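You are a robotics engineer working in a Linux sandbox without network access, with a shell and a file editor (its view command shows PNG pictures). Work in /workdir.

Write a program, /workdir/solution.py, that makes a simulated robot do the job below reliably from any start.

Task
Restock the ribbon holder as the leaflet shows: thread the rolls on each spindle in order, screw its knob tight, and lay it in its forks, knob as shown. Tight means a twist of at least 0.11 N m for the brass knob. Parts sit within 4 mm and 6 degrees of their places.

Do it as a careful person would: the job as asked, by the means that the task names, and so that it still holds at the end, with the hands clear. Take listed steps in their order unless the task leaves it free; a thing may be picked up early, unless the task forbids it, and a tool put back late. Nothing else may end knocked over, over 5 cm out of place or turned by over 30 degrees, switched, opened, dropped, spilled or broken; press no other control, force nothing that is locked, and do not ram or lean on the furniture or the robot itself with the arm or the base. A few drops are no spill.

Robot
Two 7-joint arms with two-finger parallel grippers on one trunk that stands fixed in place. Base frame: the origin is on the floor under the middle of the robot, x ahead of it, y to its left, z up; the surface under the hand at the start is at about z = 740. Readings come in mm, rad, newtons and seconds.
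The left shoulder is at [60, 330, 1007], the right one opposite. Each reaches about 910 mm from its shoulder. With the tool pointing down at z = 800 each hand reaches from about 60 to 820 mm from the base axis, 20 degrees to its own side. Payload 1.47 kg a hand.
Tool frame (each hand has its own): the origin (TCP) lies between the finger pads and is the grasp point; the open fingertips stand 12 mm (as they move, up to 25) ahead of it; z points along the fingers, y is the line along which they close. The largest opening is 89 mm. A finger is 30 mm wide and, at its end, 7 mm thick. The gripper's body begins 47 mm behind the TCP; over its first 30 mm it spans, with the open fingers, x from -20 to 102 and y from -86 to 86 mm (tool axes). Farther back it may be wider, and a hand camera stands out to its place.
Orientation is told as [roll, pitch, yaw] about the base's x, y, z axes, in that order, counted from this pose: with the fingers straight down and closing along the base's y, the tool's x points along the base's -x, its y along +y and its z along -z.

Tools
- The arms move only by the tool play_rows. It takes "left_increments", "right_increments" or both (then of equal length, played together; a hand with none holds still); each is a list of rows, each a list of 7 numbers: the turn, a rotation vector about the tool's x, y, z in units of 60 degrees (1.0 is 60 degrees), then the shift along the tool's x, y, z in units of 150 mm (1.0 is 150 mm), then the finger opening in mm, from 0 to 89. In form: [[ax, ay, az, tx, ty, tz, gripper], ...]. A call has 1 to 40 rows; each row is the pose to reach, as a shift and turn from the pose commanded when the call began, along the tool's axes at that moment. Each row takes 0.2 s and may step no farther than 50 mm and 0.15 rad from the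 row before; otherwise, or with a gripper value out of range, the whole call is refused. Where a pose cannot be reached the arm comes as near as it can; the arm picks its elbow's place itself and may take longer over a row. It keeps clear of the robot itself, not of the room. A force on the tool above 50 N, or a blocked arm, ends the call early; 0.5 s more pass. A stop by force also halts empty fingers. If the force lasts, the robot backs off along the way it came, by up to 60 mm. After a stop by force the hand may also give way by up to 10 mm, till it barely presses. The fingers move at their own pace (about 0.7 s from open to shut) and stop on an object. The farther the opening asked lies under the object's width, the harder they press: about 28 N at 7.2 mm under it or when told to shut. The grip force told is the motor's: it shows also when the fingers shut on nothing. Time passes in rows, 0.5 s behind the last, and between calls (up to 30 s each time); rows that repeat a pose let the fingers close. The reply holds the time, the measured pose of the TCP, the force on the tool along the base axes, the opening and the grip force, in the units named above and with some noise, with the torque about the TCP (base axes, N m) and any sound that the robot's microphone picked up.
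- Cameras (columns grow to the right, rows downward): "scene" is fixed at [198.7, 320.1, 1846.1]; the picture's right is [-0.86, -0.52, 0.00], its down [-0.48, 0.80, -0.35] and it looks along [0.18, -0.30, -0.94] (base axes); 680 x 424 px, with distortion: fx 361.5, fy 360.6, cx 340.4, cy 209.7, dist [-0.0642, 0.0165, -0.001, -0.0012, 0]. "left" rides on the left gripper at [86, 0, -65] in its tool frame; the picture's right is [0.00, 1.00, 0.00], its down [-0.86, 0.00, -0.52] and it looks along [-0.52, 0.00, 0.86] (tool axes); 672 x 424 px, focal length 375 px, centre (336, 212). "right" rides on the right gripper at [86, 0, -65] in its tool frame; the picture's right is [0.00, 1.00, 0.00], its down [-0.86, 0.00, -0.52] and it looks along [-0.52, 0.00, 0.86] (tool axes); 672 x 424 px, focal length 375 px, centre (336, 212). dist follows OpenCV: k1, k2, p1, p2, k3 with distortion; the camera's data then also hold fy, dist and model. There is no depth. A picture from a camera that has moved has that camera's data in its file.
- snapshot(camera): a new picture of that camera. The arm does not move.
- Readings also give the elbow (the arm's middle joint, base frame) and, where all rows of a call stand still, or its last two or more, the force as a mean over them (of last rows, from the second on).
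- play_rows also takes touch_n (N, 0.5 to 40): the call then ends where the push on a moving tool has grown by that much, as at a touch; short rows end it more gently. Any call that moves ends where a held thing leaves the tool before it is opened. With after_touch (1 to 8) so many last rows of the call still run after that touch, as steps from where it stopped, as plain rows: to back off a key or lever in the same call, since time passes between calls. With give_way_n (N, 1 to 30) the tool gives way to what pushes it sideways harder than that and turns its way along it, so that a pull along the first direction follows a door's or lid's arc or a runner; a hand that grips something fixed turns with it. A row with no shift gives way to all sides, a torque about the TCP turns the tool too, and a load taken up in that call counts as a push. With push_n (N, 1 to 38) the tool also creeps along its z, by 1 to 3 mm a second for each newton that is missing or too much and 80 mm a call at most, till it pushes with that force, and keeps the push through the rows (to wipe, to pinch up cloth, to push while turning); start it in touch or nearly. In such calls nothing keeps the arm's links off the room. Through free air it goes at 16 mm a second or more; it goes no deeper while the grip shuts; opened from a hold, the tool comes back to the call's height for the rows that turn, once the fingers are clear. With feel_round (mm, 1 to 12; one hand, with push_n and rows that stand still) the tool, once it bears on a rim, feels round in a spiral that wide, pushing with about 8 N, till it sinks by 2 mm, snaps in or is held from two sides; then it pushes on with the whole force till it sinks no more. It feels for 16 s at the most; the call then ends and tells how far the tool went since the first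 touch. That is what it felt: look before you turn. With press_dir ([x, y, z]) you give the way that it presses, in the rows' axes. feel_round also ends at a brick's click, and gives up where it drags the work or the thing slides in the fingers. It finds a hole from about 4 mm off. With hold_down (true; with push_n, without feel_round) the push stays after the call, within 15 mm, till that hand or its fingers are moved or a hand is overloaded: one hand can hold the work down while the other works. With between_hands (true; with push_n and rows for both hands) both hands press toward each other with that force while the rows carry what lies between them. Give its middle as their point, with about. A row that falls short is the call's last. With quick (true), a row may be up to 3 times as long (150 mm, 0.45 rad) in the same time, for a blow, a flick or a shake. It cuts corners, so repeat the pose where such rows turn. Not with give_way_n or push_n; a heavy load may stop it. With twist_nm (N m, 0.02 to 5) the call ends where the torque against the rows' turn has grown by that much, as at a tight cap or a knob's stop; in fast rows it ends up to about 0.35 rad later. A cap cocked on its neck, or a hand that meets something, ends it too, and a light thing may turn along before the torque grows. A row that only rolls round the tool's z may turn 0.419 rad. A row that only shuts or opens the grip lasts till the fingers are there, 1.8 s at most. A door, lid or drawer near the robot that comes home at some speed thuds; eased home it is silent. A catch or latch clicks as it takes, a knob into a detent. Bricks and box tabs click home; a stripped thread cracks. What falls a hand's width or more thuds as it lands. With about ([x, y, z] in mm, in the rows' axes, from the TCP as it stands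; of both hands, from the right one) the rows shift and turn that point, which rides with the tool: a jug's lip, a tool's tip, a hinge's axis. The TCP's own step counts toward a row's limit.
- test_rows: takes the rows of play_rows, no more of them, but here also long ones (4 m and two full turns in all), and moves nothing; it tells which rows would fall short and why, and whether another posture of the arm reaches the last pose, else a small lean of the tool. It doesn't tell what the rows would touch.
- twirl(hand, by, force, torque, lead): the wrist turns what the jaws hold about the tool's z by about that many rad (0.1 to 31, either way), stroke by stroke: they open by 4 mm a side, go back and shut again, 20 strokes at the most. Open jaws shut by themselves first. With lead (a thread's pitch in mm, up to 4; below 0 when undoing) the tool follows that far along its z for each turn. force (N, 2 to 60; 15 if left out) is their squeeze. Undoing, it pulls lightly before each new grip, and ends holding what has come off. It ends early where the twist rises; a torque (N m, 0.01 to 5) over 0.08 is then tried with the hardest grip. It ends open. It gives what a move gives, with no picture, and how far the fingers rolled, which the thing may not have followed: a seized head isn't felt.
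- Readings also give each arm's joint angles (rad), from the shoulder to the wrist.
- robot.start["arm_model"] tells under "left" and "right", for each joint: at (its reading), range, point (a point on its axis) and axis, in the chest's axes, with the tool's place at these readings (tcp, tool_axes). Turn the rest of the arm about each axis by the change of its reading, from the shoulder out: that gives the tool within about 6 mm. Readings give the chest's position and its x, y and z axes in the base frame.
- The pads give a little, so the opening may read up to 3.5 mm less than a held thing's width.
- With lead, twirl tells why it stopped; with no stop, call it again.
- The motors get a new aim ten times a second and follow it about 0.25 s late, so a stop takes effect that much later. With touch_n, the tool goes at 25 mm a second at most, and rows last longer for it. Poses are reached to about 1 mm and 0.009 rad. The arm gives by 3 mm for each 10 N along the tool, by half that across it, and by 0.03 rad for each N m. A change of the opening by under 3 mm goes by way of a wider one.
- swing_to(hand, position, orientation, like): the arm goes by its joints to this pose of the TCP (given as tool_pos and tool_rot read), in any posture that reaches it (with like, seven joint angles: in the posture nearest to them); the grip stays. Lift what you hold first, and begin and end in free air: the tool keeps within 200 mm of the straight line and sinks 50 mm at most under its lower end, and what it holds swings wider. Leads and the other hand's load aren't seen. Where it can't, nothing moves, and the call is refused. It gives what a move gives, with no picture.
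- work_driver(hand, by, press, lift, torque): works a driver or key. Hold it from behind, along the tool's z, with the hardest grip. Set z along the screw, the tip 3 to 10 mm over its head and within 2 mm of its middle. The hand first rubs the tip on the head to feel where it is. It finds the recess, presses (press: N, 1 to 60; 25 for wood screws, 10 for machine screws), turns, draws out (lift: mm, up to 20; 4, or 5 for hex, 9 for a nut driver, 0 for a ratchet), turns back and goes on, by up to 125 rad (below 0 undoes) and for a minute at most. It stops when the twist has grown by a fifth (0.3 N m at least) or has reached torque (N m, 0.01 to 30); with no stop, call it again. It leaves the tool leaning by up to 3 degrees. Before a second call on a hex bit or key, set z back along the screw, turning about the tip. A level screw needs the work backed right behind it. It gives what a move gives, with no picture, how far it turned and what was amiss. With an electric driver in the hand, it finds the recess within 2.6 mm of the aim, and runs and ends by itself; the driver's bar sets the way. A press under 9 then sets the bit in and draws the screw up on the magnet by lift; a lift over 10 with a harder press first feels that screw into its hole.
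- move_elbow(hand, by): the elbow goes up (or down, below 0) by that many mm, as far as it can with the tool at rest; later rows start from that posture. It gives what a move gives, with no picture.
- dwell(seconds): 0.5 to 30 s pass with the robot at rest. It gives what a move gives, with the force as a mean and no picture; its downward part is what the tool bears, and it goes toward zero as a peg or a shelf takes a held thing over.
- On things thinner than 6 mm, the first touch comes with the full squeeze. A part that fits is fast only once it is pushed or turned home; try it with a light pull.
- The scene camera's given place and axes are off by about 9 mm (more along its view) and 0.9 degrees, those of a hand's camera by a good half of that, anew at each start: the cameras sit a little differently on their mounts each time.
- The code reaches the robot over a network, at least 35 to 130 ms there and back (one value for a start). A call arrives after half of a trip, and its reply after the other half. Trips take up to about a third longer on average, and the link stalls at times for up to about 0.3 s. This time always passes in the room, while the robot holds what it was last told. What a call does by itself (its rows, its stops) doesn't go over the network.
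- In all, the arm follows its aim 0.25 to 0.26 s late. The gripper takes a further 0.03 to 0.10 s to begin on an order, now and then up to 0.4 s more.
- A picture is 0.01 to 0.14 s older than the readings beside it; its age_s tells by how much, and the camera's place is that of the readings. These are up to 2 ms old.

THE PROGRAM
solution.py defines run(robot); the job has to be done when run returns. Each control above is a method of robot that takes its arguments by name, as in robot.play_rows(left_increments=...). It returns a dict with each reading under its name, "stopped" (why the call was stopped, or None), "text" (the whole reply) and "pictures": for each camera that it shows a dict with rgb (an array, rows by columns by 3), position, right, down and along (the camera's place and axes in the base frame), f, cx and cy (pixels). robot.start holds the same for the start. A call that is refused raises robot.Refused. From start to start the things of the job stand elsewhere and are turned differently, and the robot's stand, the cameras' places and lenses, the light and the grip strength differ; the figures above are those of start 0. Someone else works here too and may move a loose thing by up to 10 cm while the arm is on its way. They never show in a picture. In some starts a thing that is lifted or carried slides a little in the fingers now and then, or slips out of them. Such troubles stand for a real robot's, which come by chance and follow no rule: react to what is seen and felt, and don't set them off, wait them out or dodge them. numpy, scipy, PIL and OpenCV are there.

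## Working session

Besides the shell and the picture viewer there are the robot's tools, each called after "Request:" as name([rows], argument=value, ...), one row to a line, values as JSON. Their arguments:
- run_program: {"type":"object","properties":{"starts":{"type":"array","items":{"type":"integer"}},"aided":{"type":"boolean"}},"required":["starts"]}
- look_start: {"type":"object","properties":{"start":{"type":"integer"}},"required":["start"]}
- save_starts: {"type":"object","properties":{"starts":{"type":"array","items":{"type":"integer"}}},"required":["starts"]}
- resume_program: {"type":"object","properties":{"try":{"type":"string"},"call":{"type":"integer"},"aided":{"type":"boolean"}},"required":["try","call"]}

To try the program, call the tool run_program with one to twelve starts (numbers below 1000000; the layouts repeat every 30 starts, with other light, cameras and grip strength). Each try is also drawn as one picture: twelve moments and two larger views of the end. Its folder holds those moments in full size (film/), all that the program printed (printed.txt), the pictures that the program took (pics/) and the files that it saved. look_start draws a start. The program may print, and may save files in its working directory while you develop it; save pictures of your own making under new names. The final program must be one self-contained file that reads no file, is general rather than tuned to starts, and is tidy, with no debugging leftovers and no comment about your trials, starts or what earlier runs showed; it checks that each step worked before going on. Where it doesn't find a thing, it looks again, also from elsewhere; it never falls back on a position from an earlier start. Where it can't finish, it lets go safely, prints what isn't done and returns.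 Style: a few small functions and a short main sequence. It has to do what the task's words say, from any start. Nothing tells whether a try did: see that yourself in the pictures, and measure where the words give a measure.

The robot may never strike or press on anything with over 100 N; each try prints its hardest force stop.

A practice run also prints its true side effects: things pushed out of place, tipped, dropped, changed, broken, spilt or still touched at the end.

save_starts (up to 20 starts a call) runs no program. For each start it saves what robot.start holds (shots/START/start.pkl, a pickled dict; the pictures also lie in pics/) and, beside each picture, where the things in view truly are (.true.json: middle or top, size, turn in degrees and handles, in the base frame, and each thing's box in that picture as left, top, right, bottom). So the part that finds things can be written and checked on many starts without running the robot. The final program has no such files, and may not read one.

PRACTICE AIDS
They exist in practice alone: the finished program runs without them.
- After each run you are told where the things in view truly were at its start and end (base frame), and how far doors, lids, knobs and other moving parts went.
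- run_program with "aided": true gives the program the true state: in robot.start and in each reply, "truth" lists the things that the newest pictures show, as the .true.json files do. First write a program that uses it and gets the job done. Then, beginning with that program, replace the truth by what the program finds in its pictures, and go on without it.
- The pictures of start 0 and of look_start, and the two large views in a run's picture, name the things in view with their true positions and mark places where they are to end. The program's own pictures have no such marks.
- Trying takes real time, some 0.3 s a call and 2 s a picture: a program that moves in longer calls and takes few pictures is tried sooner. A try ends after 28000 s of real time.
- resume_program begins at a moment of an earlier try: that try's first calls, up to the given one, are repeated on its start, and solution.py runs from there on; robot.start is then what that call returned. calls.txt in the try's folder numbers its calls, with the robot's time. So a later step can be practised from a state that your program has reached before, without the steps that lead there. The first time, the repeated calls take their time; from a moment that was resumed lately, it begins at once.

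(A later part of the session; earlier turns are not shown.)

```bash
cd /workdir; cat src/a_motion.py src/b_vision.py
```

```text
"""Restocks the ribbon holder: seats both spindles in their sockets, then for each one threads its rolls,
screws its knob tight and lays it in its forks. Lengths are in mm, poses are 4 x 4 matrices in the base frame."""
import cv2
import numpy as np
from scipy.optimize import least_squares
from scipy.spatial.transform import Rotation as Rot

X, Y, Z = np.eye(3)
inv, norm = np.linalg.inv, np.linalg.norm


class Mishap(Exception):
    """A step went wrong and may be tried again."""


class Unfinished(Exception):
    """A step can't be done."""


# ---------------------------------------------------------------- geometry

def unit(v):
    return np.asarray(v, float) / norm(v)


def turn(axis, degrees):
    return Rot.from_rotvec(np.radians(degrees) * np.asarray(axis, float)).as_matrix()


def upright(axis):
    """The least rotation that takes the base's z to this axis."""
    side = np.cross(Z, axis)
    return turn(unit(side) if norm(side) > 1e-9 else X, np.degrees(np.arctan2(norm(side), axis[2])))


def frame(point=(0, 0, 0), axes=np.eye(3)):
    pose = np.eye(4)
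    pose[:3, :3], pose[:3, 3] = axes, point
    return pose


def place(pose, points):
    return np.asarray(points, float) @ pose[:3, :3].T + pose[:3, 3]


def shifted(pose, by):
    return frame(pose[:3, 3] + by, pose[:3, :3])


def raised(pose, z):
    return shifted(pose, max(z - pose[2, 3], 0) * Z)


def spun(pose, degrees):
    return pose @ frame(axes=turn(Z, degrees))


def twist(pose, six):
    """A pose shifted and turned a little, along its own axes."""
    return pose @ frame(six[:3], Rot.from_rotvec(six[3:]).as_matrix())


def difference(a, b):
    """The twist that takes one pose to another."""
    step = inv(a) @ b
    return np.r_[step[:3, 3], Rot.from_matrix(step[:3, :3]).as_rotvec()]


def line(a, b, step=40):
    six = difference(a, b)
    count = int(max(norm(six[:3]) / step, norm(six[3:]) / 0.14)) + 1
    return [twist(a, six * k / count) for k in range(1, count + 1)]


def circle(radius, z, count=48):
    angles = np.linspace(0, 2 * np.pi, count, endpoint=False)
    return np.c_[radius * np.cos(angles), radius * np.sin(angles), np.full(count, z)]


def corners(boxes):
    picks = np.array(np.meshgrid([0, 1], [0, 1], [0, 1])).reshape(3, 8).T
    return np.where(picks, boxes[:, None, 1], boxes[:, None, 0])


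def filled(low, high, spacing=11):
    """Points all through a box."""
    spans = [np.linspace(a, b, int((b - a) / spacing) + 2) for a, b in zip(low, high)]
    return np.stack(np.meshgrid(*spans), -1).reshape(-1, 3)


# ---------------------------------------------------------------- the arms

DOWN = np.diag([-1.0, 1.0, -1.0])
CAMERA, ALONG = np.array([86, 0, -65.0]), unit([-0.52, 0, 0.86])
MOST_STRETCH = 616


def tool(heading, tilt):
    """Tool axes with the camera toward this heading, and raised by this tilt (degrees)."""
    return turn(Z, heading - 180) @ turn(Y, tilt) @ DOWN


def finger_reach(gap):
    """How far the fingertips stand ahead of the TCP at this opening."""
    return np.sqrt(55 ** 2 - (gap / 2 - 9) ** 2) - 30


def gripper_boxes(gap):
    """The hand as boxes (low corner, high corner) in the tool frame; the first four are the fingers."""
    tip, y = finger_reach(gap), gap / 2
    boxes = [[(-15, y, tip - 18), (15, y + 8, tip)], [(-15, y, -50), (15, y + 18, tip - 18)]]
    boxes += [[(a[0], -b[1], a[2]), (b[0], -a[1], b[2])] for a, b in boxes]
    return np.array(boxes + [[(-20, -y - 42, -95), (20, y + 42, -47)], [(-30, -56, -125), (30, 56, -85)],
                             [(-46, -56, -300), (46, 56, -125)], [(30, -15, -130), (90, 15, -88)],
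                             [(76, -15, -100), (112, 15, -60)]], float)


class Arm:
    def __init__(self, robot, side):
        self.robot, self.side, self.sign = robot, side, 1 if side == "left" else -1
        model = robot.start["arm_model"][side]
        self.shoulder = np.add(model["point"][0], robot.start["chest position"])
        self.roll_sign = np.sign(np.dot(model["axis"][6], model["tool_axes"][2]))
        self.opening, self.parked, self.balks = 89, False, 0
        self.load = self.in_hand = None  # the part held, and its pose in the tool frame
        self.mount, self.table_tint, self.bench = np.zeros(6), None, None  # as this arm's camera finds them
        self.read(robot.start)

    def read(self, reply):
        def get(name):
            return reply[f"{self.side}_{name}"]
        self.pose = frame(get("tool_pos"), Rot.from_euler("xyz", get("tool_rot")).as_matrix() @ DOWN)
        self.gap, self.joints, self.stopped = get("finger_gap"), get("joint angles"), reply["stopped"]

    @property
    def askew(self):
        """Whether the elbow has wandered round the shoulder, or the wrist has turned over."""
        return abs(self.joints[2]) > 0.9 or abs(self.joints[4]) > 2 or self.joints[5] < 0

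    @property
    def flipped(self):
        """Whether the shoulder has turned over, which leaves it little of its range."""
        return abs(self.joints[2]) > 1.6

    def stretch(self, pose):
        """The distance from shoulder to wrist that a pose needs."""
        wrist = (place(pose, [0, 0, -247]) - self.shoulder) @ pose[:3, :3]
        return np.hypot(np.hypot(wrist[0], wrist[1]) - 76, wrist[2])

    def within_reach(self, pose):
        inward = unit((self.shoulder - pose[:3, 3]) * [1, 1, 0])
        for _ in range(4):
            pose = shifted(pose, max(self.stretch(pose) - MOST_STRETCH - 2, 0) * inward)
        return pose

    def polar(self, pose):
        """A pose as distance, bearing and height from the shoulder, the tool's lean and its roll."""
        x, y, z = pose[:3, 3] - self.shoulder
        bearing = np.degrees(np.arctan2(y, x))
        axes = turn(Z, -bearing) @ pose[:3, :3]
        lean = upright(-axes[:, 2])
        camera = lean.T @ axes[:, 0]
        return np.array([np.hypot(x, y), bearing, z, *Rot.from_matrix(lean).as_rotvec()[:2],
                         np.degrees(np.arctan2(camera[1], camera[0]))])

    def unpolar(self, distance, bearing, z, lean_x, lean_y, roll):
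        outward, lean = turn(Z, bearing), Rot.from_rotvec([lean_x, lean_y, 0]).as_matrix()
        return frame(self.shoulder + outward @ [distance, 0, z], outward @ lean @ tool(roll, 0))

    def arc(self, start, goal, step=40):
        """Poses on an arc round the shoulder that never winds the wrist up."""
        a, b = self.polar(start), self.polar(goal)
        if abs(a[5]) > 90 and a[5] * self.roll_sign * self.joints[6] > 0 and abs(self.joints[6]) > 1.5:
            a[5] -= 360 * np.sign(a[5])
        d = b - a
        length = norm([d[0], np.radians(d[1]) * max(a[0], b[0]), d[2]])
        count = int(max(length / step, (norm(d[3:5]) + np.radians(abs(d[5]) + abs(d[1]))) / 0.14)) + 1
        return [self.unpolar(*a + d * k / count) for k in range(1, count + 1)]

    def play(self, poses, **options):
        """Plays poses as rows; tells whether they all ran."""
        for k in range(0, len(poses), 40):
            steps = [difference(self.pose, pose) for pose in poses[k:k + 40]]
            rows = [[*s[3:] / np.radians(60), *s[:3] / 150, self.opening] for s in steps]
            self.read(self.robot.play_rows(**{self.side + "_increments": rows}, **options))
            self.check_load()
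            if self.stopped:
                return False
        return True

    def check_load(self):
        if self.load and (self.gap < self.load.width - 7 or "left the" in str(self.stopped)):
            part, self.load = self.load, None
            part.pose, part.lost, part.dropped = self.pose @ self.in_hand, True, True
            raise Mishap(f"the {part.name} slipped out of the fingers")

    def move(self, goal, step=40, **options):
        return self.play(line(self.pose, goal, step) + [goal], **options)

    def settle(self, goal, point=(0, 0, 0), tolerance=0.5):
        """Moves until a point of the tool reads as it would at the goal."""
        for _ in range(5):
            if norm((place(goal, point) - place(self.pose, point)) * [1, 1, 0.5]) < tolerance:
                return
            self.move(goal)

    def swing(self, pose, joints):
        angles = Rot.from_matrix(pose[:3, :3] @ DOWN).as_euler("xyz")
        self.read(self.robot.swing_to(hand=self.side, position=list(pose[:3, 3]), orientation=list(angles), like=joints))
        self.check_load()

    def grip(self, opening):
        self.opening = opening
        self.play([self.pose] * 2)

    def look(self):
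        return View(self.robot.snapshot(camera=self.side)["pictures"][self.side], self)


# ---------------------------------------------------------------- pictures

class View:
    """A hand camera's picture; what the fingers hide is NaN."""

    def __init__(self, picture, arm):
        axes = np.array([picture["right"], picture["down"], picture["along"]]).T
        self.told, self.arm = frame(picture["position"], Rot.from_matrix(axes).as_matrix()), arm
        self.f, self.centre = picture["f"], np.array([picture["cx"], picture["cy"]]) - 0.5
        self.image = picture["rgb"].astype(np.float32)
        self.image[self.covered(place(arm.pose, corners(gripper_boxes(arm.gap)[:4])), 19)] = np.nan

    @property
    def pose(self):
        return twist(self.told, self.arm.mount)

    def project(self, points, pose=None):
        pose = self.pose if pose is None else pose
        local = (points - pose[:3, 3]) @ pose[:3, :3]
        return np.clip(local[..., :2] / np.maximum(local[..., 2:], 1) * self.f + self.centre, -9999, 9999)

    def hit(self, point, z):
        """Where the ray through a point meets this height."""
        eye = self.pose[:3, 3]
        return eye + (point - eye) * (z - eye[2]) / (point[2] - eye[2])

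    def covered(self, solids, margin=7):
        """Which pixels show these convex solids."""
        mask = np.zeros(self.image.shape[:2], np.uint8)
        for points in solids:
            cv2.fillConvexPoly(mask, cv2.convexHull(self.project(points).astype(np.int32)), 1)
        return cv2.dilate(mask, np.ones((margin, margin))) > 0

    def sample(self, points, image=None):
        """The picture (or a map of its size) at a two-dimensional array of points."""
        pixels = self.project(points).astype(np.float32)
        return cv2.remap(self.image if image is None else image, pixels[..., 0], pixels[..., 1],
                         cv2.INTER_LINEAR, borderValue=(np.nan,) * 3)


def lightness(colours):
    return np.log(colours.min(-1) + 40)


def darkness(colours):
    return -np.log(np.maximum(colours[..., 0] - 0.6 * colours[..., 2], 0) + 50)


def brassiness(colours):
    return np.log((colours[..., 0] + 20) / (colours[..., 2] + 20))


def tint(colours):
    logs = np.log(colours + 12)
    return logs - logs.mean(-1, keepdims=True)


def round_edge(radius, z, inward=False, facing=0):
    """Rows of point, normal toward the darker side, and which way that must face to be seen."""
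    return np.c_[circle(radius, z), circle(-1 if inward else 1, 0), np.full(48, facing)]


def find_edges(view, pose, outline, feature, reach):
    """Where the feature falls along each normal: the points, the planes through their rays, and a weight."""
    points, normals = place(pose, outline[:, :3]), outline[:, 3:6] @ pose[:3, :3].T
    eye = view.pose[:3, 3]
    pixel = norm(eye - pose[:3, 3]) / view.f
    steps = np.arange(-reach - pixel, reach + pixel * 1.01, pixel / 4)
    profile = feature(view.sample(points[:, None] + steps[:, None] * normals[:, None]))
    fall = np.nan_to_num(cv2.GaussianBlur(profile[:, :-6] - profile[:, 6:], (5, 1), 0))
    best = np.clip(fall.argmax(1), 1, fall.shape[1] - 2)
    a, b, c = (fall[np.arange(len(best)), best + k] for k in (-1, 0, 1))
    offset = steps[best + 3] + pixel / 8 * np.clip((a - c) / np.minimum(a - 2 * b + c, -1e-6), -1, 1)
    found = points + offset[:, None] * normals
    planes = np.cross(found - eye, np.cross(pose[:3, 2], normals))
    planes /= norm(planes, axis=1, keepdims=True)
    seen = (np.sum(normals * (eye - points), 1) * outline[:, 6] >= 0) & ~np.isnan(profile).any(1)
    return outline[seen, :3], found[seen], planes[seen], np.clip(b[seen], 0, 1) / pixel, np.full(seen.sum(), pixel)


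def trace(views, pose, outline, feature, slack, reaches=(4, 2, 1)):
    """Fits an outline to the pictures' edges, within the slack of each of the pose's six freedoms.
    Returns the pose and the share of the outline in view that lies on an edge."""
    six, slack, share = np.zeros(6), np.array(slack, float), 0
    for reach in reaches:
        parts = [find_edges(view, twist(pose, six), outline, feature, reach) for view in views]
        local, found, planes, weight, pixel = (np.concatenate(column) for column in zip(*parts))
        if len(local) < 12:
            return pose, 0
        normals = planes @ pose[:3, :3]
        slopes = np.c_[normals, np.cross(Rot.from_rotvec(six[3:]).apply(local), normals)] * slack
        for scale in np.geomspace(reach, 0.4 * np.median(pixel), 6):
            miss = np.sum(planes * (found - place(twist(pose, six), local)), 1)
            w = 10 * weight ** 2 / (1 + (miss / scale) ** 2) ** 2
            so_far = six / np.maximum(slack, 1e-9)
            six += slack * np.linalg.solve(slopes.T * w @ slopes + np.eye(6), slopes.T * w @ miss - so_far)
        on_edge = (abs(miss) < 0.7 * pixel + 0.2) & (weight * pixel > 0.08)
        share = on_edge.sum() / max(len(miss), len(outline) / 4)
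    return twist(pose, six), share


def top_view(middle, half, z, step=2.0):
    xs, ys = (np.arange(-h, h + 1, step) + m for m, h in zip(middle, half))
    return np.stack(np.meshgrid(xs, ys, [z], indexing="ij"), -1)[:, :, 0]


def band_mean(image, inner, outer, step=2.0):
    """The mean over a ring round each point of a top view."""
    span = np.arange(-(outer // step), outer // step + 1) * step
    distance = np.hypot(span, span[:, None])
    kernel = ((distance >= inner) & (distance <= outer)).astype(np.float32)
    known = cv2.filter2D(np.isfinite(image).astype(np.float32), -1, kernel)
    total = cv2.filter2D(np.nan_to_num(image), -1, kernel)
    return np.where(known > 0.6 * kernel.sum(), total / (known + 1e-6), np.nan)


def peaks(score, grid, floor, apart=30, most=30):
    score, found = np.nan_to_num(score, nan=-9), []
    while len(found) < most and score.max() > floor:
        point = grid[np.unravel_index(score.argmax(), score.shape)]
        found.append(point)
        score[norm(grid - point, axis=-1) < apart] = -9
    return found
```

```bash
cd /workdir; cat src/c_parts.py src/d_bench.py src/e_cell.py
```

```text
# ---------------------------------------------------------------- the parts

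TABLE = 740.0
# The leaflet's rolls from the hex head on; colours are shares of a roll's white core.
NARROW = {"red": (0.75, 0.19, 0.24), "orange": (0.92, 0.50, 0.20), "yellow": (0.94, 0.89, 0.21),
          "green": (0.22, 0.61, 0.33), "blue": (0.21, 0.38, 0.84), "purple": (0.46, 0.27, 0.73),
          "white": (0.95, 0.98, 1.00)}
WIDE = {"pink": (0.95, 0.60, 0.79), "teal": (0.16, 0.63, 0.67), "black": (0.19, 0.20, 0.22),
        "gold": (0.74, 0.62, 0.32), "brown": (0.40, 0.27, 0.22)}
RIBBONS = {**NARROW, **WIDE}
COLOURS = {**RIBBONS, "knob": (0.85, 0.68, 0.22), "spindle": (0.5, 0.5, 0.52), "table": (0.82, 0.76, 0.64)}
# Each part as cylinders along its z: radius, from, to.
SHAPES = {**{name: [(26, 0, 19.6)] for name in NARROW}, **{name: [(29, 0, 27.8)] for name in WIDE},
          "knob": [(14, 0, 3), (7.5, 3, 21), (16, 21, 33)],
          "spindle": [(22, 0, 7), (7.5, 7, 25), (14, 25, 28), (7, 28, 173), (4, 173, 183)]}
COLLAR, SHOULDER, TIP = 28, 173, 183
FLAT = (9, 9, 0, 0, 0, 0)


class Part:
    def __init__(self, name, pose=None, shape=None):
        self.name, self.pose, self.lost, self.loose = name, pose, pose is None, True
        self.dropped = False
        self.kind = "roll" if name in RIBBONS else name
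        self.shape = shape or SHAPES[name]
        self.height = self.shape[-1][2]
        self.width = 14 if name == "spindle" else 2 * max(radius for radius, _, _ in self.shape)

    @property
    def standing(self):
        return self.pose[2, 2] > 0.95

    @property
    def middle(self):
        return place(self.pose, self.height / 2 * Z)

    def solids(self, pose=None, inset=0):
        """Points on each of its cylinders."""
        pose = self.pose if pose is None else pose
        return [place(pose, np.vstack([circle(r, z, int(r * 0.7) + 2)
                                       for z in np.linspace(low + inset, high - inset, int((high - low) / 11) + 2)
                                       for r in np.arange(radius - inset, 2.5, -14)]))
                for radius, low, high in self.shape]

    def rests(self):
        """The poses in which it can rest on the table, standing first."""
        lean, z = {"knob": (84, 14), "spindle": (94.5, 20.5)}.get(self.name, (90, self.width / 2))
        lying = frame([0 if self.name == "spindle" else -self.height / 2, 0, z], turn(Y, lean))
        return [frame(), lying] + [frame(self.height * Z, turn(Y, 180))] * (self.name == "knob")


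class Assembly(Part):
    """A spindle with its rolls and its knob on; its bands are their colours, radii and places along it."""

    def __init__(self, rolls, pose):
        radius, pitch = rolls[0].width / 2, rolls[0].height
        knob = [(r, low + SHOULDER, high + SHOULDER) for r, low, high in SHAPES["knob"]]
        super().__init__("assembly", pose, SHAPES["spindle"][:3] + [(radius, COLLAR, SHOULDER)] + knob)
        self.play, self.gap = SHOULDER - COLLAR - pitch * len(rolls), 0
        self.bands = [(roll.name, radius, COLLAR + 2 + (k + share) * pitch) for k, roll in enumerate(rolls)
                      for share in (0.2, 0.8) if roll.name not in ("white", "black")]
        self.bands += [("knob", 16, SHOULDER + z) for z in (23, 31)]


def height(name):
    return SHAPES[name][-1][2]


def hex_edges():
    flats = [turn(Z, angle) for angle in range(30, 390, 60)]
    return np.array([[*axes @ [20, y, 7], *axes @ X, 0] for axes in flats for y in np.linspace(-9, 9, 8)])


def outline(name):
    """The edges by which a part is located, and the feature that falls across them."""
    if name == "knob":
        return np.r_[round_edge(15.5, 32.5, facing=-1), round_edge(14, 0, facing=1)], brassiness
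    if name == "assembly":
        return np.r_[round_edge(14, SHOULDER + 3, facing=-1), round_edge(14, SHOULDER, facing=1)], brassiness
    if name == "spindle":
        return hex_edges(), darkness
    second = round_edge(26, height(name), facing=-1) if name == "white" else round_edge(12.25, height(name))
    return np.r_[round_edge(7.8, height(name), inward=True), second], lightness


def best_trace(views, name, guesses, slack):
    """The best fit of a part's outline from several first guesses, with the share of it that lies on an edge."""
    return max((trace(views, guess, *outline(name), slack, (4, 3, 2, 1.5, 1)) for guess in guesses),
               key=lambda fit: fit[1])


def shade_of(view, name):
    """The tint that a colour has in this camera."""
    return view.arm.table_tint + tint(200 * np.array(COLOURS[name])) - tint(200 * np.array(COLOURS["table"]))


def shows(view, points, name, rather_than):
    """Whether most of these points look more like one colour than like another."""
    tints = tint(view.sample(points[None])[0])
    lead = norm(tints - shade_of(view, rather_than), axis=1) - norm(tints - shade_of(view, name), axis=1)
    return np.sum(lead > 0) > max(np.sum(lead < 0), len(points) / 5)


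def ribbon_colour(view, top):
    """Which roll has its upper face here, if any."""
    core, ribbon = np.median(np.nan_to_num(view.sample(place(top, [circle(10, 0), circle(19, 0)]))), 1)
    misses = {name: norm(ribbon / (core + 1e-6) - colour) for name, colour in RIBBONS.items()}
    name = min(misses, key=misses.get)
    return name if misses[name] < 0.3 else None


def find_rolls(view, middle, half):
    """The rolls that lie flat on the table in one picture: their poses by colour."""
    grid = top_view(middle, half, TABLE + 24)
    light = lightness(view.sample(grid))
    ring = band_mean(light, 8.5, 11.5)
    spread = np.sqrt(np.maximum(band_mean(light ** 2, 8.5, 11.5) - ring ** 2, 0))
    rolls = {}
    for point in peaks(ring - spread - band_mean(light, 0, 5), grid, 0.25):
        name = ribbon_colour(view, frame(point))
        if name and name not in rolls:
            top = height(name) * Z
            guess = frame(view.hit(point, TABLE + top[2]) - top)
            pose, share = trace([view], guess, *outline(name), (9, 9, 9, 0, 0, 0), (2, 1.5, 1))
            if share > 0.75:
                perched = pose[2, 3] > TABLE + 5 and norm(view.pose[:3, 3] - point) < 220
                rolls[name] = pose if perched else frame(view.hit(place(pose, top), TABLE + top[2]) - top)
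    return rolls


def calibrate(arm, views, middle, half):
    """Finds how the camera sits on its mount from the rolls that its pictures show; returns their poses."""
    seen = [(view, name, place(pose, height(name) * Z)) for view in views
            for name, pose in find_rolls(view, middle, half).items()]
    names = sorted({name for _, name, _ in seen})
    if len(seen) - len(names) < 4:
        raise Mishap("too few rolls are in view")
    tops = np.array([np.median([top for _, n, top in seen if n == name], 0) for name in names])
    seen = [(view, names.index(name), view.project(top)) for view, name, top in seen]

    def misses(x):
        arm.mount = x[:6] * [4, 4, 4, 0.01, 0.01, 0.01]
        poses, points = {view: view.pose for view in views}, tops + x[6:].reshape(-1, 2) @ [X, Y]
        return np.r_[np.ravel([view.project(points[k], poses[view]) - pixel for view, k, pixel in seen]), 0.15 * x[:6]]

    x = np.zeros(6 + 2 * len(names))
    for loss, scale in ("soft_l1", 1.0), ("cauchy", 0.25):
        x = least_squares(misses, x, loss=loss, f_scale=scale).x
    misses(x)
    return {name: frame([*(top[:2] + d), TABLE]) for name, top, d in zip(names, tops, x[6:].reshape(-1, 2))}


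def likeness(view, name, known):
    """A map of how much each pixel looks like this part rather than the table; known solids count for little."""
    wanted = tint(200 * np.array(COLOURS[name])) - tint(200 * np.array(COLOURS["table"]))
    like = 2 * (tint(view.image) - view.arm.table_tint) @ wanted / (wanted @ wanted) - 0.4
    table = table_colours(view)[:, 0]
    shade = view.image[..., 0] / np.nanpercentile(table if np.isfinite(table).any() else view.image[..., 0], 75)
    if name == "knob":
        like = np.maximum(like, (shade - 1.15) / 0.15)
    if name == "spindle":
        like = np.maximum(like * (shade < 1), (0.55 - shade) / 0.15)
    return np.clip(like, 0, np.where(view.covered(known), 0.4, 1)).astype(np.float32)


def support(maps, points):
    """For each row of points, how far the maps agree that they lie inside the part."""
    samples = np.concatenate([view.sample(points, image) for view, image in maps], 1)
    return np.nansum(samples, 1) / np.maximum(np.isfinite(samples).sum(1), min(len(maps), 1.5) * 0.9 * points.shape[1])


def fit_rest(maps, points, seed, yaws):
    """The place and yaw near a seed at which the points have the most support."""
    moves = filled([-1] * 3, [1] * 3, 2)
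    tries = np.array([[*seed[:2], yaw] for yaw in yaws])
    for size in 8, 6, 4, 2, 1:
        tries = np.unique((tries[:, None] + size * moves * [1, 1, 0.5 * (len(yaws) > 1)]).reshape(-1, 3), axis=0)
        axes = Rot.from_euler("z", tries[:, 2:], degrees=True).as_matrix()
        scores = support(maps, points @ axes.transpose(0, 2, 1) + (tries * [1, 1, 0] + TABLE * Z)[:, None])
        tries = tries[np.argsort(-scores)[:6]]
    return scores.max(), frame([*tries[0, :2], TABLE], turn(Z, tries[0, 2]))


def find_part(views, part, known, spots):
    """Where a part rests, in any attitude, near one of the spots on the table; None if nowhere."""
    maps = [(view, likeness(view, part.name, known)) for view in views]
    core = np.r_[circle(8, 5, 6), circle(3, 12, 3)]
    coarse = np.concatenate([support(maps, chunk[:, None] + core) for chunk in np.array_split(spots, 4)])
    fits, favour = [], (0, 0.1) if part.name == "spindle" else (0.02 if part.dropped else 0.2, 0, 0)
    for seed in peaks(coarse, spots, 0.45, 25, 5):
        for k, rest in enumerate(part.rests()):
            solids = part.solids(rest, 1.2)
            points = np.vstack(solids[:3] if k == 0 else solids)
            half_turn = 90 if part.kind == "roll" else 180
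            score, pose = fit_rest(maps, points, seed, range(-half_turn, half_turn, 8) if k == 1 else [0])
            if score > 0.68:
                fits.append((score + favour[k], pose @ rest))
    return max(fits, key=lambda fit: fit[0], default=(0, None))[1]


def hue_map(view, name):
    """How much each pixel has this colour's hue, whatever its depth of colour."""
    grey = shade_of(view, "spindle")
    tints, wanted = tint(view.image) - grey, shade_of(view, name) - grey
    along = tints @ unit(wanted)
    across = norm(tints - along[..., None] * unit(wanted), axis=-1)
    return np.clip(np.minimum(4 * along / norm(wanted) - 1.6, 2 - 6 * across / (abs(along) + 0.1)), 0, 1)


def assembly_support(maps, whole, guesses):
    """For each guess (middle, then axis), how well each band's colour fills its outline and ends there."""
    middles, axes, scores = guesses[:, :3], guesses[:, 3:], []
    for view, images in maps:
        side = np.cross(axes, view.pose[:3, 3] - middles)
        side /= norm(side, axis=1, keepdims=True)
        front = np.cross(side, axes)
        ring = np.stack([a * side + np.sqrt(max(1 - a * a, 0)) * front for a in (-1.15, 1.15, -0.9, 0.9, -0.4, 0.4)], 1)
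        for name, radius, z in whole.bands:
            samples = view.sample((middles + (z - whole.height / 2) * axes)[:, None] + radius * ring, images[name])
            scores.append(np.nan_to_num(samples, nan=0.3) @ [-0.2, -0.2, 0.25, 0.25, 0.25, 0.25])
    return np.mean(scores, 0)


def find_assembly(views, whole, spots):
    """Where a full spindle lies or leans near these spots, by its sequence of colours; None if nowhere."""
    maps = [(view, {name: hue_map(view, name).astype(np.float32) for name, _, _ in whole.bands}) for view in views]
    random = np.random.default_rng(0)
    guesses = np.c_[random.choice(spots, 30000) + random.uniform(25, 100, (30000, 1)) * Z,
                    random.normal(size=(30000, 3)) * [1, 1, 0.15]]
    for spread in np.geomspace(14, 0.5, 20):
        guesses[:, 3:] /= norm(guesses[:, 3:], axis=1, keepdims=True)
        scores = assembly_support(maps, whole, guesses)
        best = guesses[np.argsort(-scores)[:60]]
        guesses = np.repeat(best, 40, 0) + spread * random.normal(size=(2400, 6)) * np.repeat([1, 0.015], 3)
    middle, axis = np.split(best.mean(0), 2)
    return frame(middle - whole.height / 2 * axis, upright(unit(axis))) if scores.max() > 0.45 else None


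def stud_contrast(view, tip):
    """How much a spindle's bright stud stands out from what is round it, within 4 mm of this place."""
    light = lightness(view.sample(top_view(tip[:2], (20, 20), tip[2] - 8, 1.0)))
    contrast = band_mean(light, 0, 4, 1.0) - band_mean(light, 10, 15, 1.0)
    return np.nan_to_num(contrast[17:24, 17:24]).max()


# ---------------------------------------------------------------- the bench
# Its frame lies on the table under the middle of the socket block, with x toward the holder.

BLOCK, PLATE = [(-32, -95, 0), (32, 95, 16)], [(75, -114, 0), (224, 114, 8)]
SOCKET_Y, SOCKET_FLOOR = 55, 4
FRONT_FORKS, BACK_FORKS = (110, 0, 56.5), (190, 0, 96.5)
FORK_Y, FORKS_MIDDLE = 84, 100.25  # the second is measured along a spindle, from its hex head
FIXTURES = np.array([BLOCK, PLATE, [(-9, -113, 0), (9, 113, 5)], [(141, -137, 0), (159, 137, 5)]]
                    + [[(x - 17, y - 3, 0), (x + 17, y + 3, z + 17)]
                       for x, _, z in (FRONT_FORKS, BACK_FORKS) for y in (-FORK_Y, FORK_Y)], float)
FRONT_EDGE, BACK_STRIP, HALF_WIDTH = -160, 385, 590
OFF_TABLE = np.array([[(FRONT_EDGE - 120, y, 0), (FRONT_EDGE, y + 200, 0)] for y in range(-700, 700, 200)], float)
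LEAFLET = filled((0, -215, 0), (0, 215, 280), 16) @ turn(Y, 12).T


def plate_edges(low, high):
    """A plate's outline but for its screw tabs: upper edges where the side faces away, lower ones elsewhere."""
    middle, half, rows = np.add(low, high) * [0.5, 0.5, 0], np.subtract(high, low) / 2, []
    for across, along in (X, Y), (Y, X):
        for offset in np.arange(3 - half @ along, half @ along - 2, 6):
            if across is X or abs(offset) > 18:
                rows += [[*middle + sign * across * half + offset * along + z * Z, *sign * across, facing]
                         for sign in (-1, 1) for z, facing in ((high[2], -1), (0, 1))]
    return np.array(rows)


def match(image, grid, boxes):
    """The score and frame at which boxes, turned by up to 30 degrees, best stand out in a top view."""
    fits = []
    for yaw in range(-30, 31, 3):
        points = (top_view((0, 0), (280, 280), 0, 4) @ turn(Z, yaw))[:, :, None, :2]
        out = np.maximum(boxes[:, 0, :2] - points, points - boxes[:, 1, :2]).max(-1).min(-1)
        inside, around = out < 0, abs(out - 14) < 10
        score = cv2.filter2D(image, -1, inside / inside.sum() - around / around.sum(), borderType=cv2.BORDER_REPLICATE)
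        fits.append((score.max(), frame(grid[np.unravel_index(score.argmax(), score.shape)], turn(Z, yaw))))
    return max(fits, key=lambda fit: fit[0])


def spot_bench(view):
    """The bench's rough frame, from the dark pattern that block and holder make."""
    grid = top_view((600, 50), (400, 500), TABLE, 4)
    dark = darkness(view.sample(grid + 10 * Z))
    score, pose = match(np.nan_to_num(dark - np.nanmedian(dark)), grid, FIXTURES[:2])
    if score < 0.25:
        raise Mishap("the holder isn't in view")
    return pose


def fit_bench(views, rough):
    edges = np.r_[plate_edges(*BLOCK), plate_edges(*PLATE)]
    fits = [trace(views, shifted(rough, offset), edges, darkness, (9, 9, 0, 0, 0, 0.1), (14, 6, 2, 1))
            for offset in [0 * X, *circle(15, 0, 6)]]
    pose, share = max(fits, key=lambda fit: fit[1])
    if share < 0.5:
        raise Mishap("the holder's outline isn't clear")
    return pose


def table_colours(view):
    return view.sample(place(view.arm.bench, top_view((50, 0), (200, 560), 0, 10))).reshape(-1, 3)


def find_leaflet(views, bench):
    """The frame of the leaflet's lower edge, from the patch of table that no picture shows."""
    local = top_view((360, 0), (200, 400), 0, 4)
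    offs = np.array([norm(tint(view.sample(place(bench, local))) - view.arm.table_tint, axis=-1) for view in views])
    hidden = np.nan_to_num(np.clip(np.fmin.reduce(offs) / 0.05 - 1.2, 0, 1), nan=0.5)
    hidden[(local[..., 0] < PLATE[1][0] + 4) & (abs(local[..., 1]) < PLATE[1][1] + 4)] = 0.3
    return bench @ match(hidden, local, np.array([[(0, -210), (70, 210)]]))[1]


# ---------------------------------------------------------------- what is where

TRUNK = np.vstack([circle(60, z, 24) for z in range(740, 1000, 20)] + [filled((50, -200, 950), (50, 200, 1060), 25)])
# Viewpoints for the left arm, mirrored for the right: the bench's x and y, distance and heading.
SURVEY = [(60, 290, 500, 60), (20, 170, 320, 85), (80, 110, 330, 0), (20, 170, 320, -85), (60, 230, 500, -70)]
SWEEP = [(x, y, 380, heading) for x, heading in ((-70, 20), (200, -20)) for y in (60, 260, 460)]


class Cell:
    """The arms, the parts, and what else stands on the table."""

    def __init__(self, robot):
        self.arms = [Arm(robot, "left"), Arm(robot, "right")]
        self.parts = [Part(name) for name in [*RIBBONS, "knob", "knob", "spindle", "spindle"]]
        self.bench = self.leaflet = self.spots = None
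        self.fixed, self.backdrop = TRUNK, []

    def furnish(self, bench, leaflet):
        self.bench, self.leaflet = bench, leaflet
        back = filled((BACK_STRIP, -HALF_WIDTH, 0), (BACK_STRIP, HALF_WIDTH, 150), 25)
        self.fixed = np.vstack([TRUNK, place(leaflet, LEAFLET), place(bench, back)]
                               + [place(bench, filled(*box)) for box in FIXTURES])
        self.backdrop = [*place(bench, corners(np.r_[FIXTURES, OFF_TABLE])), place(leaflet, LEAFLET),
                         place(leaflet, filled((0, -215, 0), (160, 215, 0), 99))]
        spots = place(bench, filled((FRONT_EDGE, -HALF_WIDTH, 0), (BACK_STRIP, HALF_WIDTH, 0), 5)[::2])
        ahead, aside, _ = place(inv(leaflet), spots).T
        self.spots = spots[(ahead < 0) | (abs(aside) > 215)]

    def solids(self, *but):
        held = [arm.load for arm in self.arms]
        return [solid for part in self.parts if not (part.lost or part in but or part in held) for solid in part.solids()]

    def obstacles(self, *but):
        return np.vstack([self.fixed, *self.solids(*but)])

    def loose(self, name):
        return [part for part in self.parts if part.name == name and part.loose]

    def nearest(self, name, point):
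        return min(self.loose(name), key=lambda part: np.inf if part.pose is None else norm(part.middle - point))

    def arm_for(self, point):
        return min(self.arms, key=lambda arm: norm(arm.shoulder - point) + 60 * arm.parked)


def viewpoint(arm, target, distance, heading):
    """A pose whose camera looks down at the target, leaning only as far as the arm's reach needs."""
    side = unit(np.cross(target - arm.shoulder, Z))
    for lean in range(0, 60, 4):
        axes = turn(side, lean) @ tool(heading, 31)
        pose = frame(target - axes @ (CAMERA + distance * ALONG), axes)
        back = -axes @ ALONG
        pose = shifted(pose, back * max(0, CLEAR_Z - pose[2, 3]) / back[2])
        if arm.stretch(pose) < 600:
            break
    return arm.within_reach(pose)


def look_at(cell, arm, target, distance, heading):
    travel(cell, arm, viewpoint(arm, target, distance, heading))
    return arm.look()


def look_round(cell, point, distance, offsets=((-30, -50, 0), (-30, 50, 0))):
    """Pictures of a point of the bench from several sides."""
    arm = cell.arm_for(place(cell.bench, point))
    return [look_at(cell, arm, place(arm.bench, point) + offset, distance, 0) for offset in offsets]


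def tour(cell, arm, bench, stops):
    return [look_at(cell, arm, place(bench, [x, arm.sign * y, 20]), distance, arm.sign * heading)
            for x, y, distance, heading in stops]


def survey(cell, attempt):
    """Calibrates each camera, and finds the bench, the leaflet and the parts."""
    arm = cell.arms[attempt % 2]
    rough = spot_bench(look_at(cell, arm, np.array([600, 100 * arm.sign, TABLE + 10]), 560, 0))
    views = []
    for arm in cell.arms[::-1] if arm.side == "right" else cell.arms:
        own = tour(cell, arm, rough, SURVEY + SWEEP * (attempt > 0))
        note_rolls(cell, calibrate(arm, own, place(rough, [80, 0, 0])[:2], (270, 540)))
        arm.bench = fit_bench(own, rough)
        arm.table_tint = np.nanmedian(tint(np.vstack([table_colours(view) for view in own])), 0)
        views += own
    if norm(difference(cell.arms[0].bench, cell.arms[1].bench)[:3]) > 5:
        raise Mishap("the cameras disagree on the holder's place")
    cell.furnish(cell.arms[0].bench, find_leaflet(views, cell.arms[0].bench))
    for part in cell.parts:
        if part.lost:
            locate(cell, part, views, cell.spots)


def note_rolls(cell, poses):
    for part in cell.parts:
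        if part.loose and part.name in poses:
            part.pose, part.lost, part.dropped = poses[part.name], False, False


def locate(cell, part, views, spots):
    """Finds a part near these spots of the table in new pictures, or marks it lost."""
    part.lost = True
    if part.kind == "roll":
        low, high = spots.min(0)[:2], spots.max(0)[:2]
        for view in views:
            note_rolls(cell, find_rolls(view, (low + high) / 2, (high - low) / 2 + 15))
    if part.lost and (part.kind != "roll" or part.dropped):
        pose = (find_assembly(views, part, spots) if part.kind == "assembly"
                else find_part(views, part, cell.backdrop + cell.solids(), spots))
        if pose is not None:
            part.pose, part.lost = pose, False
    return not part.lost


def near(cell, part, radius):
    return cell.spots[norm((cell.spots - part.middle)[:, :2], axis=1) < radius]


def seek(cell, part):
    """Looks for a lost part round its last place, then all over the table."""
    if part.pose is not None:
        target = near(cell, part, 300)[norm(near(cell, part, 300) - part.middle, axis=1).argmin()]
        arm = cell.arm_for(target)
        views = [look_at(cell, arm, target + [x, y, 0], 380, 0) for x, y in ((-70, 0), (40, 90), (40, -90))]
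        if locate(cell, part, views, near(cell, part, 250)):
            return
    part.dropped = True
    if not locate(cell, part, sum((tour(cell, arm, cell.bench, SWEEP) for arm in cell.arms), []), cell.spots):
        raise Unfinished(f"the {part.name} is nowhere to be seen")
```

```bash
cd /workdir; cat dev/wrap.py dev/lg.sh dev/lib.py dev/x9.py dev/y1.py dev/w6.py; ls runs | tail -30
```

```text
# ======== dev wrapper
import pickle, time, traceback, sys as _sys
class _Rec:
    def __init__(s, robot):
        s.r, s.start, s.n = robot, robot.start, 0
        s.f, s.log, s.t = open('rec.pkl', 'wb'), open('log.txt', 'w'), robot.start['t']
        s.save('start', {}, robot.start)
    def save(s, name, kw, rep):
        rep = dict(rep)
        if rep.get('pictures'): rep['pictures'] = {c: {**p, 'rgb': cv2.imencode('.png', p['rgb'])[1]} for c, p in rep['pictures'].items()}
        pickle.dump((name, kw, rep), s.f); s.f.flush()
    def say(s, *a): print(*a, file=s.log, flush=True)
    def __getattr__(s, name):
        if name == 'Refused': return s.r.Refused
        def call(**kw):
            s.n += 1
            if s.n > 720: raise RuntimeError('dev cap')
            who = '<'.join(f.name for f in traceback.extract_stack()[::-1] if f.name not in ('call', 'play', 'wrapped', 'achieve', '<genexpr>', '<listcomp>'))
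            who = who.replace('<steer<travel', '').split('<restock')[0].split('<_run')[0].split('<run')[0]
            rep = getattr(s.r, name)(**kw); s.save(name, kw, rep); s.t = rep.get('t', s.t)
            h = kw.get('hand') or ('left' if 'left_increments' in kw else 'right' if 'right_increments' in kw else None)
            if h: s.say(s.n, f"t{rep['t']:.0f}", h[0], who, len(kw.get(h + '_increments', [])), rep[h + '_tool_pos'], 'F', rep[h + '_force'], 'gap', rep[h + '_finger_gap'], 'q', np.round(rep[h + '_joint angles'], 1).tolist(), 'ez', int(rep[h + '_elbow'][2]), (rep['stopped'] or '')[:150], *[l[:200] for l in rep['text'].split('\n') if l and not l.startswith(('t:', 'left_', 'right_', 'chest', 'left joints', 'right joints', 'stopped'))])
            else: s.say(s.n, name, who)
            return rep
        return call
_run = run
def _spy(rec, name, show):
    f = globals()[name]
    def wrapped(*a, **k):
        out = f(*a, **k); msg = show(out, *a)
        if msg: rec.say('   ', name, msg)
        return out
    globals()[name] = wrapped
def _spies(rec):
    np.set_printoptions(suppress=True, precision=1, linewidth=200)
    _spy(rec, 'trace', lambda o, v, p, ol, f, sl, *a: None if _sys._getframe(2).f_code.co_name in ('find_rolls', '<genexpr>') else f"{(difference(p, o[0]) * [1, 1, 1, 57.3, 57.3, 57.3])} {o[1]:.2f} at {o[0][:3, 3]}")
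    _spy(rec, 'stud_contrast', lambda o, *a: f"{o:.2f}")
    _spy(rec, 'best_trace', lambda o, v, n, g, sl: f"{n} {(difference(g[0], o[0]) * [1, 1, 1, 57.3, 57.3, 57.3])} {o[1]:.2f} at {o[0][:3, 3]}")
    _spy(rec, 'shows', lambda o, v, p, n, m: f"{n} {m} {o}")
    _spy(rec, 'locate', lambda o, c, p, *a: f"{p.name} {o} {None if p.pose is None else (p.middle, p.pose[:3, 2])}")
    _spy(rec, 'plan_fetch', lambda o, c, p, g: f"{p.name} {o[0].side} tilt {np.degrees(np.arccos(-o[1][2, 2])):.0f} polar {o[0].polar(o[2])} stretch {o[0].stretch(o[2]):.0f} stopover {o[3] and o[3].pose[:2, 3]}")
def run(robot):
    rec = _Rec(robot); _spies(rec)
    plain = print
    globals()['print'] = lambda *a, **k: plain(*a, **k) if k else (plain(f'[{rec.n} t{rec.t:.0f}]', *a), rec.say('!!!', *a))
    try: _run(rec)
    except Exception: rec.say(traceback.format_exc()); plain(traceback.format_exc()[-500:])
    plain('end', rec.n, rec.t)
#!/bin/sh
# lg.sh run from to
awk -v a=$2 -v b=$3 '/^[0-9]+ /{n=$1} n>=a && n<=b' /workdir/runs/$1*/log.txt | sed 's/stopped in row \([0-9]*\) ([a-z]* hand): the force on the tool changed by.*/TOUCH row \1/; s/<fetch//; s/<travel//; s/, /,/g' | cut -c1-${4:-210}
import pickle,sys,glob,types,json,os,numpy as np,cv2,warnings
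warnings.filterwarnings('ignore')
np.set_printoptions(suppress=True,linewidth=220,precision=1)
sys.path.insert(0,'/workdir/dev')
def source(): return ''.join(open(f).read() for f in sorted(glob.glob('/workdir/src/*.py')))
open('/tmp/all_src.py','w').write(source()); exec(compile(source(),'/tmp/all_src.py','exec'),globals())
from grid import grid as montage
def views_of(run):
    S=pickle.load(open(f'/workdir/runs/{run}/shots.pkl','rb')); arms={s:types.SimpleNamespace(side=s,mount=np.zeros(6)) for s in('left','right')}; V=[]
    for s in S:
        a=arms[s['cam']]; a.pose=s['pose']; a.gap=s['gap']; V.append(View(s['pic'],a)); V[-1].truth=s.get('truth')
    return V,arms
RUNS=sorted(os.path.basename(f) for f in glob.glob('/workdir/runs/016_*'))
NAMES='red orange yellow green blue purple white pink teal black gold brown'.split()
def ordered(start):
    "all things in their true order (merge of partial lists)"
    L=[json.load(open(f'/workdir/shots/{start%30}/pics/000_{c}.true.json'))['things'] for c in ('scene','left','right')]
    for f in glob.glob(f'/workdir/runs/01[56]_start*/shots.pkl'):
        if int(f.split('start')[1].split('/')[0])%30==start%30:
            for s in pickle.load(open(f,'rb')):
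                T=s['truth']
                if isinstance(T,dict): T=sum([v['things'] if isinstance(v,dict) else v for v in T.values() if isinstance(v,(list,dict))],[])
                L.append(T)
    return max(L,key=len)
def calibrated(run):
    V,arms=views_of(run)
    for s,m in pickle.load(open('/workdir/dev/cal.pkl','rb'))[run].items(): arms[s].mount=m
    return V,arms
def crop(v,c,mm=35,size=220,pts=(),img=None):
    uv=v.project(np.array(c,float)); r=mm*v.f/np.linalg.norm(v.pose[:3,3]-c); k=size/2/r
    if not(0<uv[0]<672 and 0<uv[1]<424): return None
    M=np.array([[k,0,size/2-k*uv[0]],[0,k,size/2-k*uv[1]]])
    im=cv2.warpAffine(np.nan_to_num(v.image[:,:,::-1] if img is None else img,nan=128).clip(0,255).astype(np.uint8),M,(size,size),flags=cv2.INTER_CUBIC)
    if im.ndim==2: im=cv2.cvtColor(im,cv2.COLOR_GRAY2BGR)
    for P,col in pts:
        for q in v.project(P): cv2.circle(im,tuple(int(round(x)) for x in M@[*q,1]),1,col,-1)
    return im
def records(run):
    out=[]; f=open(glob.glob(f'/workdir/runs/{run}*/rec.pkl')[0],'rb')
    while True:
        try: name,kw,rep=pickle.load(f)
        except Exception: return out
        out.append((name,kw,rep))
def decoded(rep):
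    rep=dict(rep)
    if rep.get('pictures'): rep['pictures']={c:{**p,'rgb':cv2.imdecode(p['rgb'],1)} for c,p in rep['pictures'].items()}
    return rep
class Rec:
    "views of a recorded run, calibrated by its own survey"
    def __init__(s,run):
        s.R=records(run); s.dir=os.path.dirname(glob.glob(f'/workdir/runs/{run}*/rec.pkl')[0]); s.cell=Cell(types.SimpleNamespace(start=s.R[0][2])); s.arms={a.side:a for a in s.cell.arms}
        s.log=open(s.dir+'/log.txt').read().split('\n'); s.who={int(l.split()[0]):l.split()[2] for l in s.log if ' snapshot ' in l}
        f=s.dir+'/cal.pkl'
        if not os.path.exists(f):
            V=[s.view(n) for n,w in s.who.items() if 'survey' in w][:11]; B=spot_bench(V[0]); c={}
            for k,a in s.arms.items():
                v=[x for x in V[1:] if x.arm is a]; calibrate(a,v,place(B,[80,0,0])[:2],(270,540)); a.bench=fit_bench(v,B)
                c[k]=(a.mount,a.bench,np.nanmedian(tint(np.vstack([table_colours(x) for x in v])),0))
            pickle.dump(c,open(f,'wb'))
        for k,(m,b,t) in pickle.load(open(f,'rb')).items(): a=s.arms[k]; a.mount,a.bench,a.table_tint=m,b,t
    def view(s,n):
        cam=s.R[n][1]['camera']; a=s.arms[cam]
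        a.read(next(r for _,_,r in s.R[n::-1] if cam+'_tool_pos' in r and 'stopped' in r and r.get(cam+'_tool_pos') is not None))
        rep=decoded(s.R[n][2]); v=View(rep['pictures'][cam],a); v.tool=a.pose; v.gap=a.gap; v.n=n; v.raw=rep['pictures'][cam]['rgb']
        T=rep.get('truth') or []
        if isinstance(T,dict): T=sum([x['things'] if isinstance(x,dict) else x for x in T.values() if isinstance(x,(list,dict))],[])
        v.truth=T; return v
    def views(s,pat): 
        import re
        return [s.view(n) for n,w in s.who.items() if re.search(pat,w)]
def label(im,t): cv2.putText(im,str(t),(3,14),0,.45,(0,0,0),3); cv2.putText(im,str(t),(3,14),0,.45,(0,255,255),1); return im
from lib import *
r=Rec(sys.argv[1]); a,b=map(int,sys.argv[2:4])
ims=[label(cv2.cvtColor(r.view(n).raw,cv2.COLOR_RGB2BGR),f'{n} {r.who[n][5:45]}') for n in r.who if a<=n<=b]
montage(ims,'m.png',int(sys.argv[4]) if len(sys.argv)>4 else 2,float(sys.argv[5]) if len(sys.argv)>5 else 1)
from lib import *
r=Rec(sys.argv[1]); pat=sys.argv[2]
for n in map(int,sys.argv[3:]):
    v=r.view(n)
    print(n,r.who[n][:40],v.tool[:3,3],'x',v.tool[:3,0].round(2)*100,[{k:t[k] for k in t if k not in('box',)} for t in v.truth if pat in t['name']])
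from lib import *
import time
LAY=pickle.load(open('layouts.pkl','rb'))
def cell_of(k):
    st=pickle.load(open(f'/workdir/shots/{k}/start.pkl','rb')); cell=Cell(types.SimpleNamespace(start=st)); B,L=LAY[k]; cell.furnish(B,L); T=ordered(k)
    for a in cell.arms: a.bench=B
    for kind in('roll','knob','spindle'):
        for p,t in zip([p for p in cell.parts if p.kind==kind],[t for t in T if kind in t['name']]):
            p.pose=frame([*t['centre'][:2],740]); p.lost=False
            if t.get('tilt',0)>80: p.pose=frame([559,-107,740],turn(Z,-106))@p.rests()[1]
    return cell
def tilt_of(g): return round(np.degrees(np.arccos(-g[2,2])))
def tag(cell,part,goal):
    try: arm,grip,pose,stop=plan_fetch(cell,part,goal)
    except Unfinished: return f'**{part.name}**'
    s=f"{arm.side[0]}{tilt_of(grip)}"; room=clearance(pose,gripper_boxes(opening_for(part)),cell.obstacles(part))
    if room<6: s+=f'({room:.0f})'
    if stop: part.pose=cell.bench@stop.pose; s+='>'+tag(cell,part,goal)
    return s
if __name__=='__main__':
  for k in map(int,sys.argv[1:]):
    t0=time.time(); cell=cell_of(k); o=[]
    stacks=[Stack(NARROW,55,FRONT_FORKS),Stack(WIDE,-55,BACK_FORKS)]
    near_=lambda n,s:min(cell.loose(n),key=lambda p:norm(p.middle-place(cell.bench,s.socket)))
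    for s in stacks:
        p=near_('spindle',s)
        if norm((p.middle-place(cell.bench,s.socket))[:2])<5: s.add(cell,p,0)
    for s in stacks:
        if not s.parts: p=near_('spindle',s); o.append('S'+tag(cell,p,Goal(s.at(0),35))); s.add(cell,p,0)
    for s in stacks:
        o.append('|')
        for n in s.names:
            r=cell.loose(n)[0]; low=max(s.top+1,TIP-100); o.append(tag(cell,r,Goal(s.at(low),TIP+10-low,s.parts))); s.add(cell,r,s.top)
        p=near_('knob',s); o.append('K'+tag(cell,p,Goal(s.at(TIP-3),12,s.parts))); s.add(cell,p,SHOULDER)
        w=Assembly(s.parts[1:-1],cell.bench@s.at(0)); cell.parts=[p for p in cell.parts if p not in s.parts]+[w]
        goal=Goal(frame(np.add(s.forks,FORKS_MIDDLE*Y),turn(X,90)),30); pl=plan_grasp(cell,w,w.pose,goal,GRIPS['assembly'][2])
        o.append('L'+(f'{pl[0].side[0]}{tilt_of(pl[1])}' if pl else '**')); w.pose=cell.bench@goal.pose
    print(k,cell.bench[:2,3].astype(int),*o,f'{time.time()-t0:.0f}s',flush=True)
019_start50
019_start54
019_start56
019_start68
019_start69
019_start72
020_start60
020_start61
020_start62
020_start63
020_start65
020_start66
020_start67
020_start74
020_start76
020_start77
020_start78
020_start79
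021_start64
021_start67
021_start70
021_start71
021_start73
021_start81
021_start82
021_start83
021_start85
021_start87
021_start88
021_start89
```

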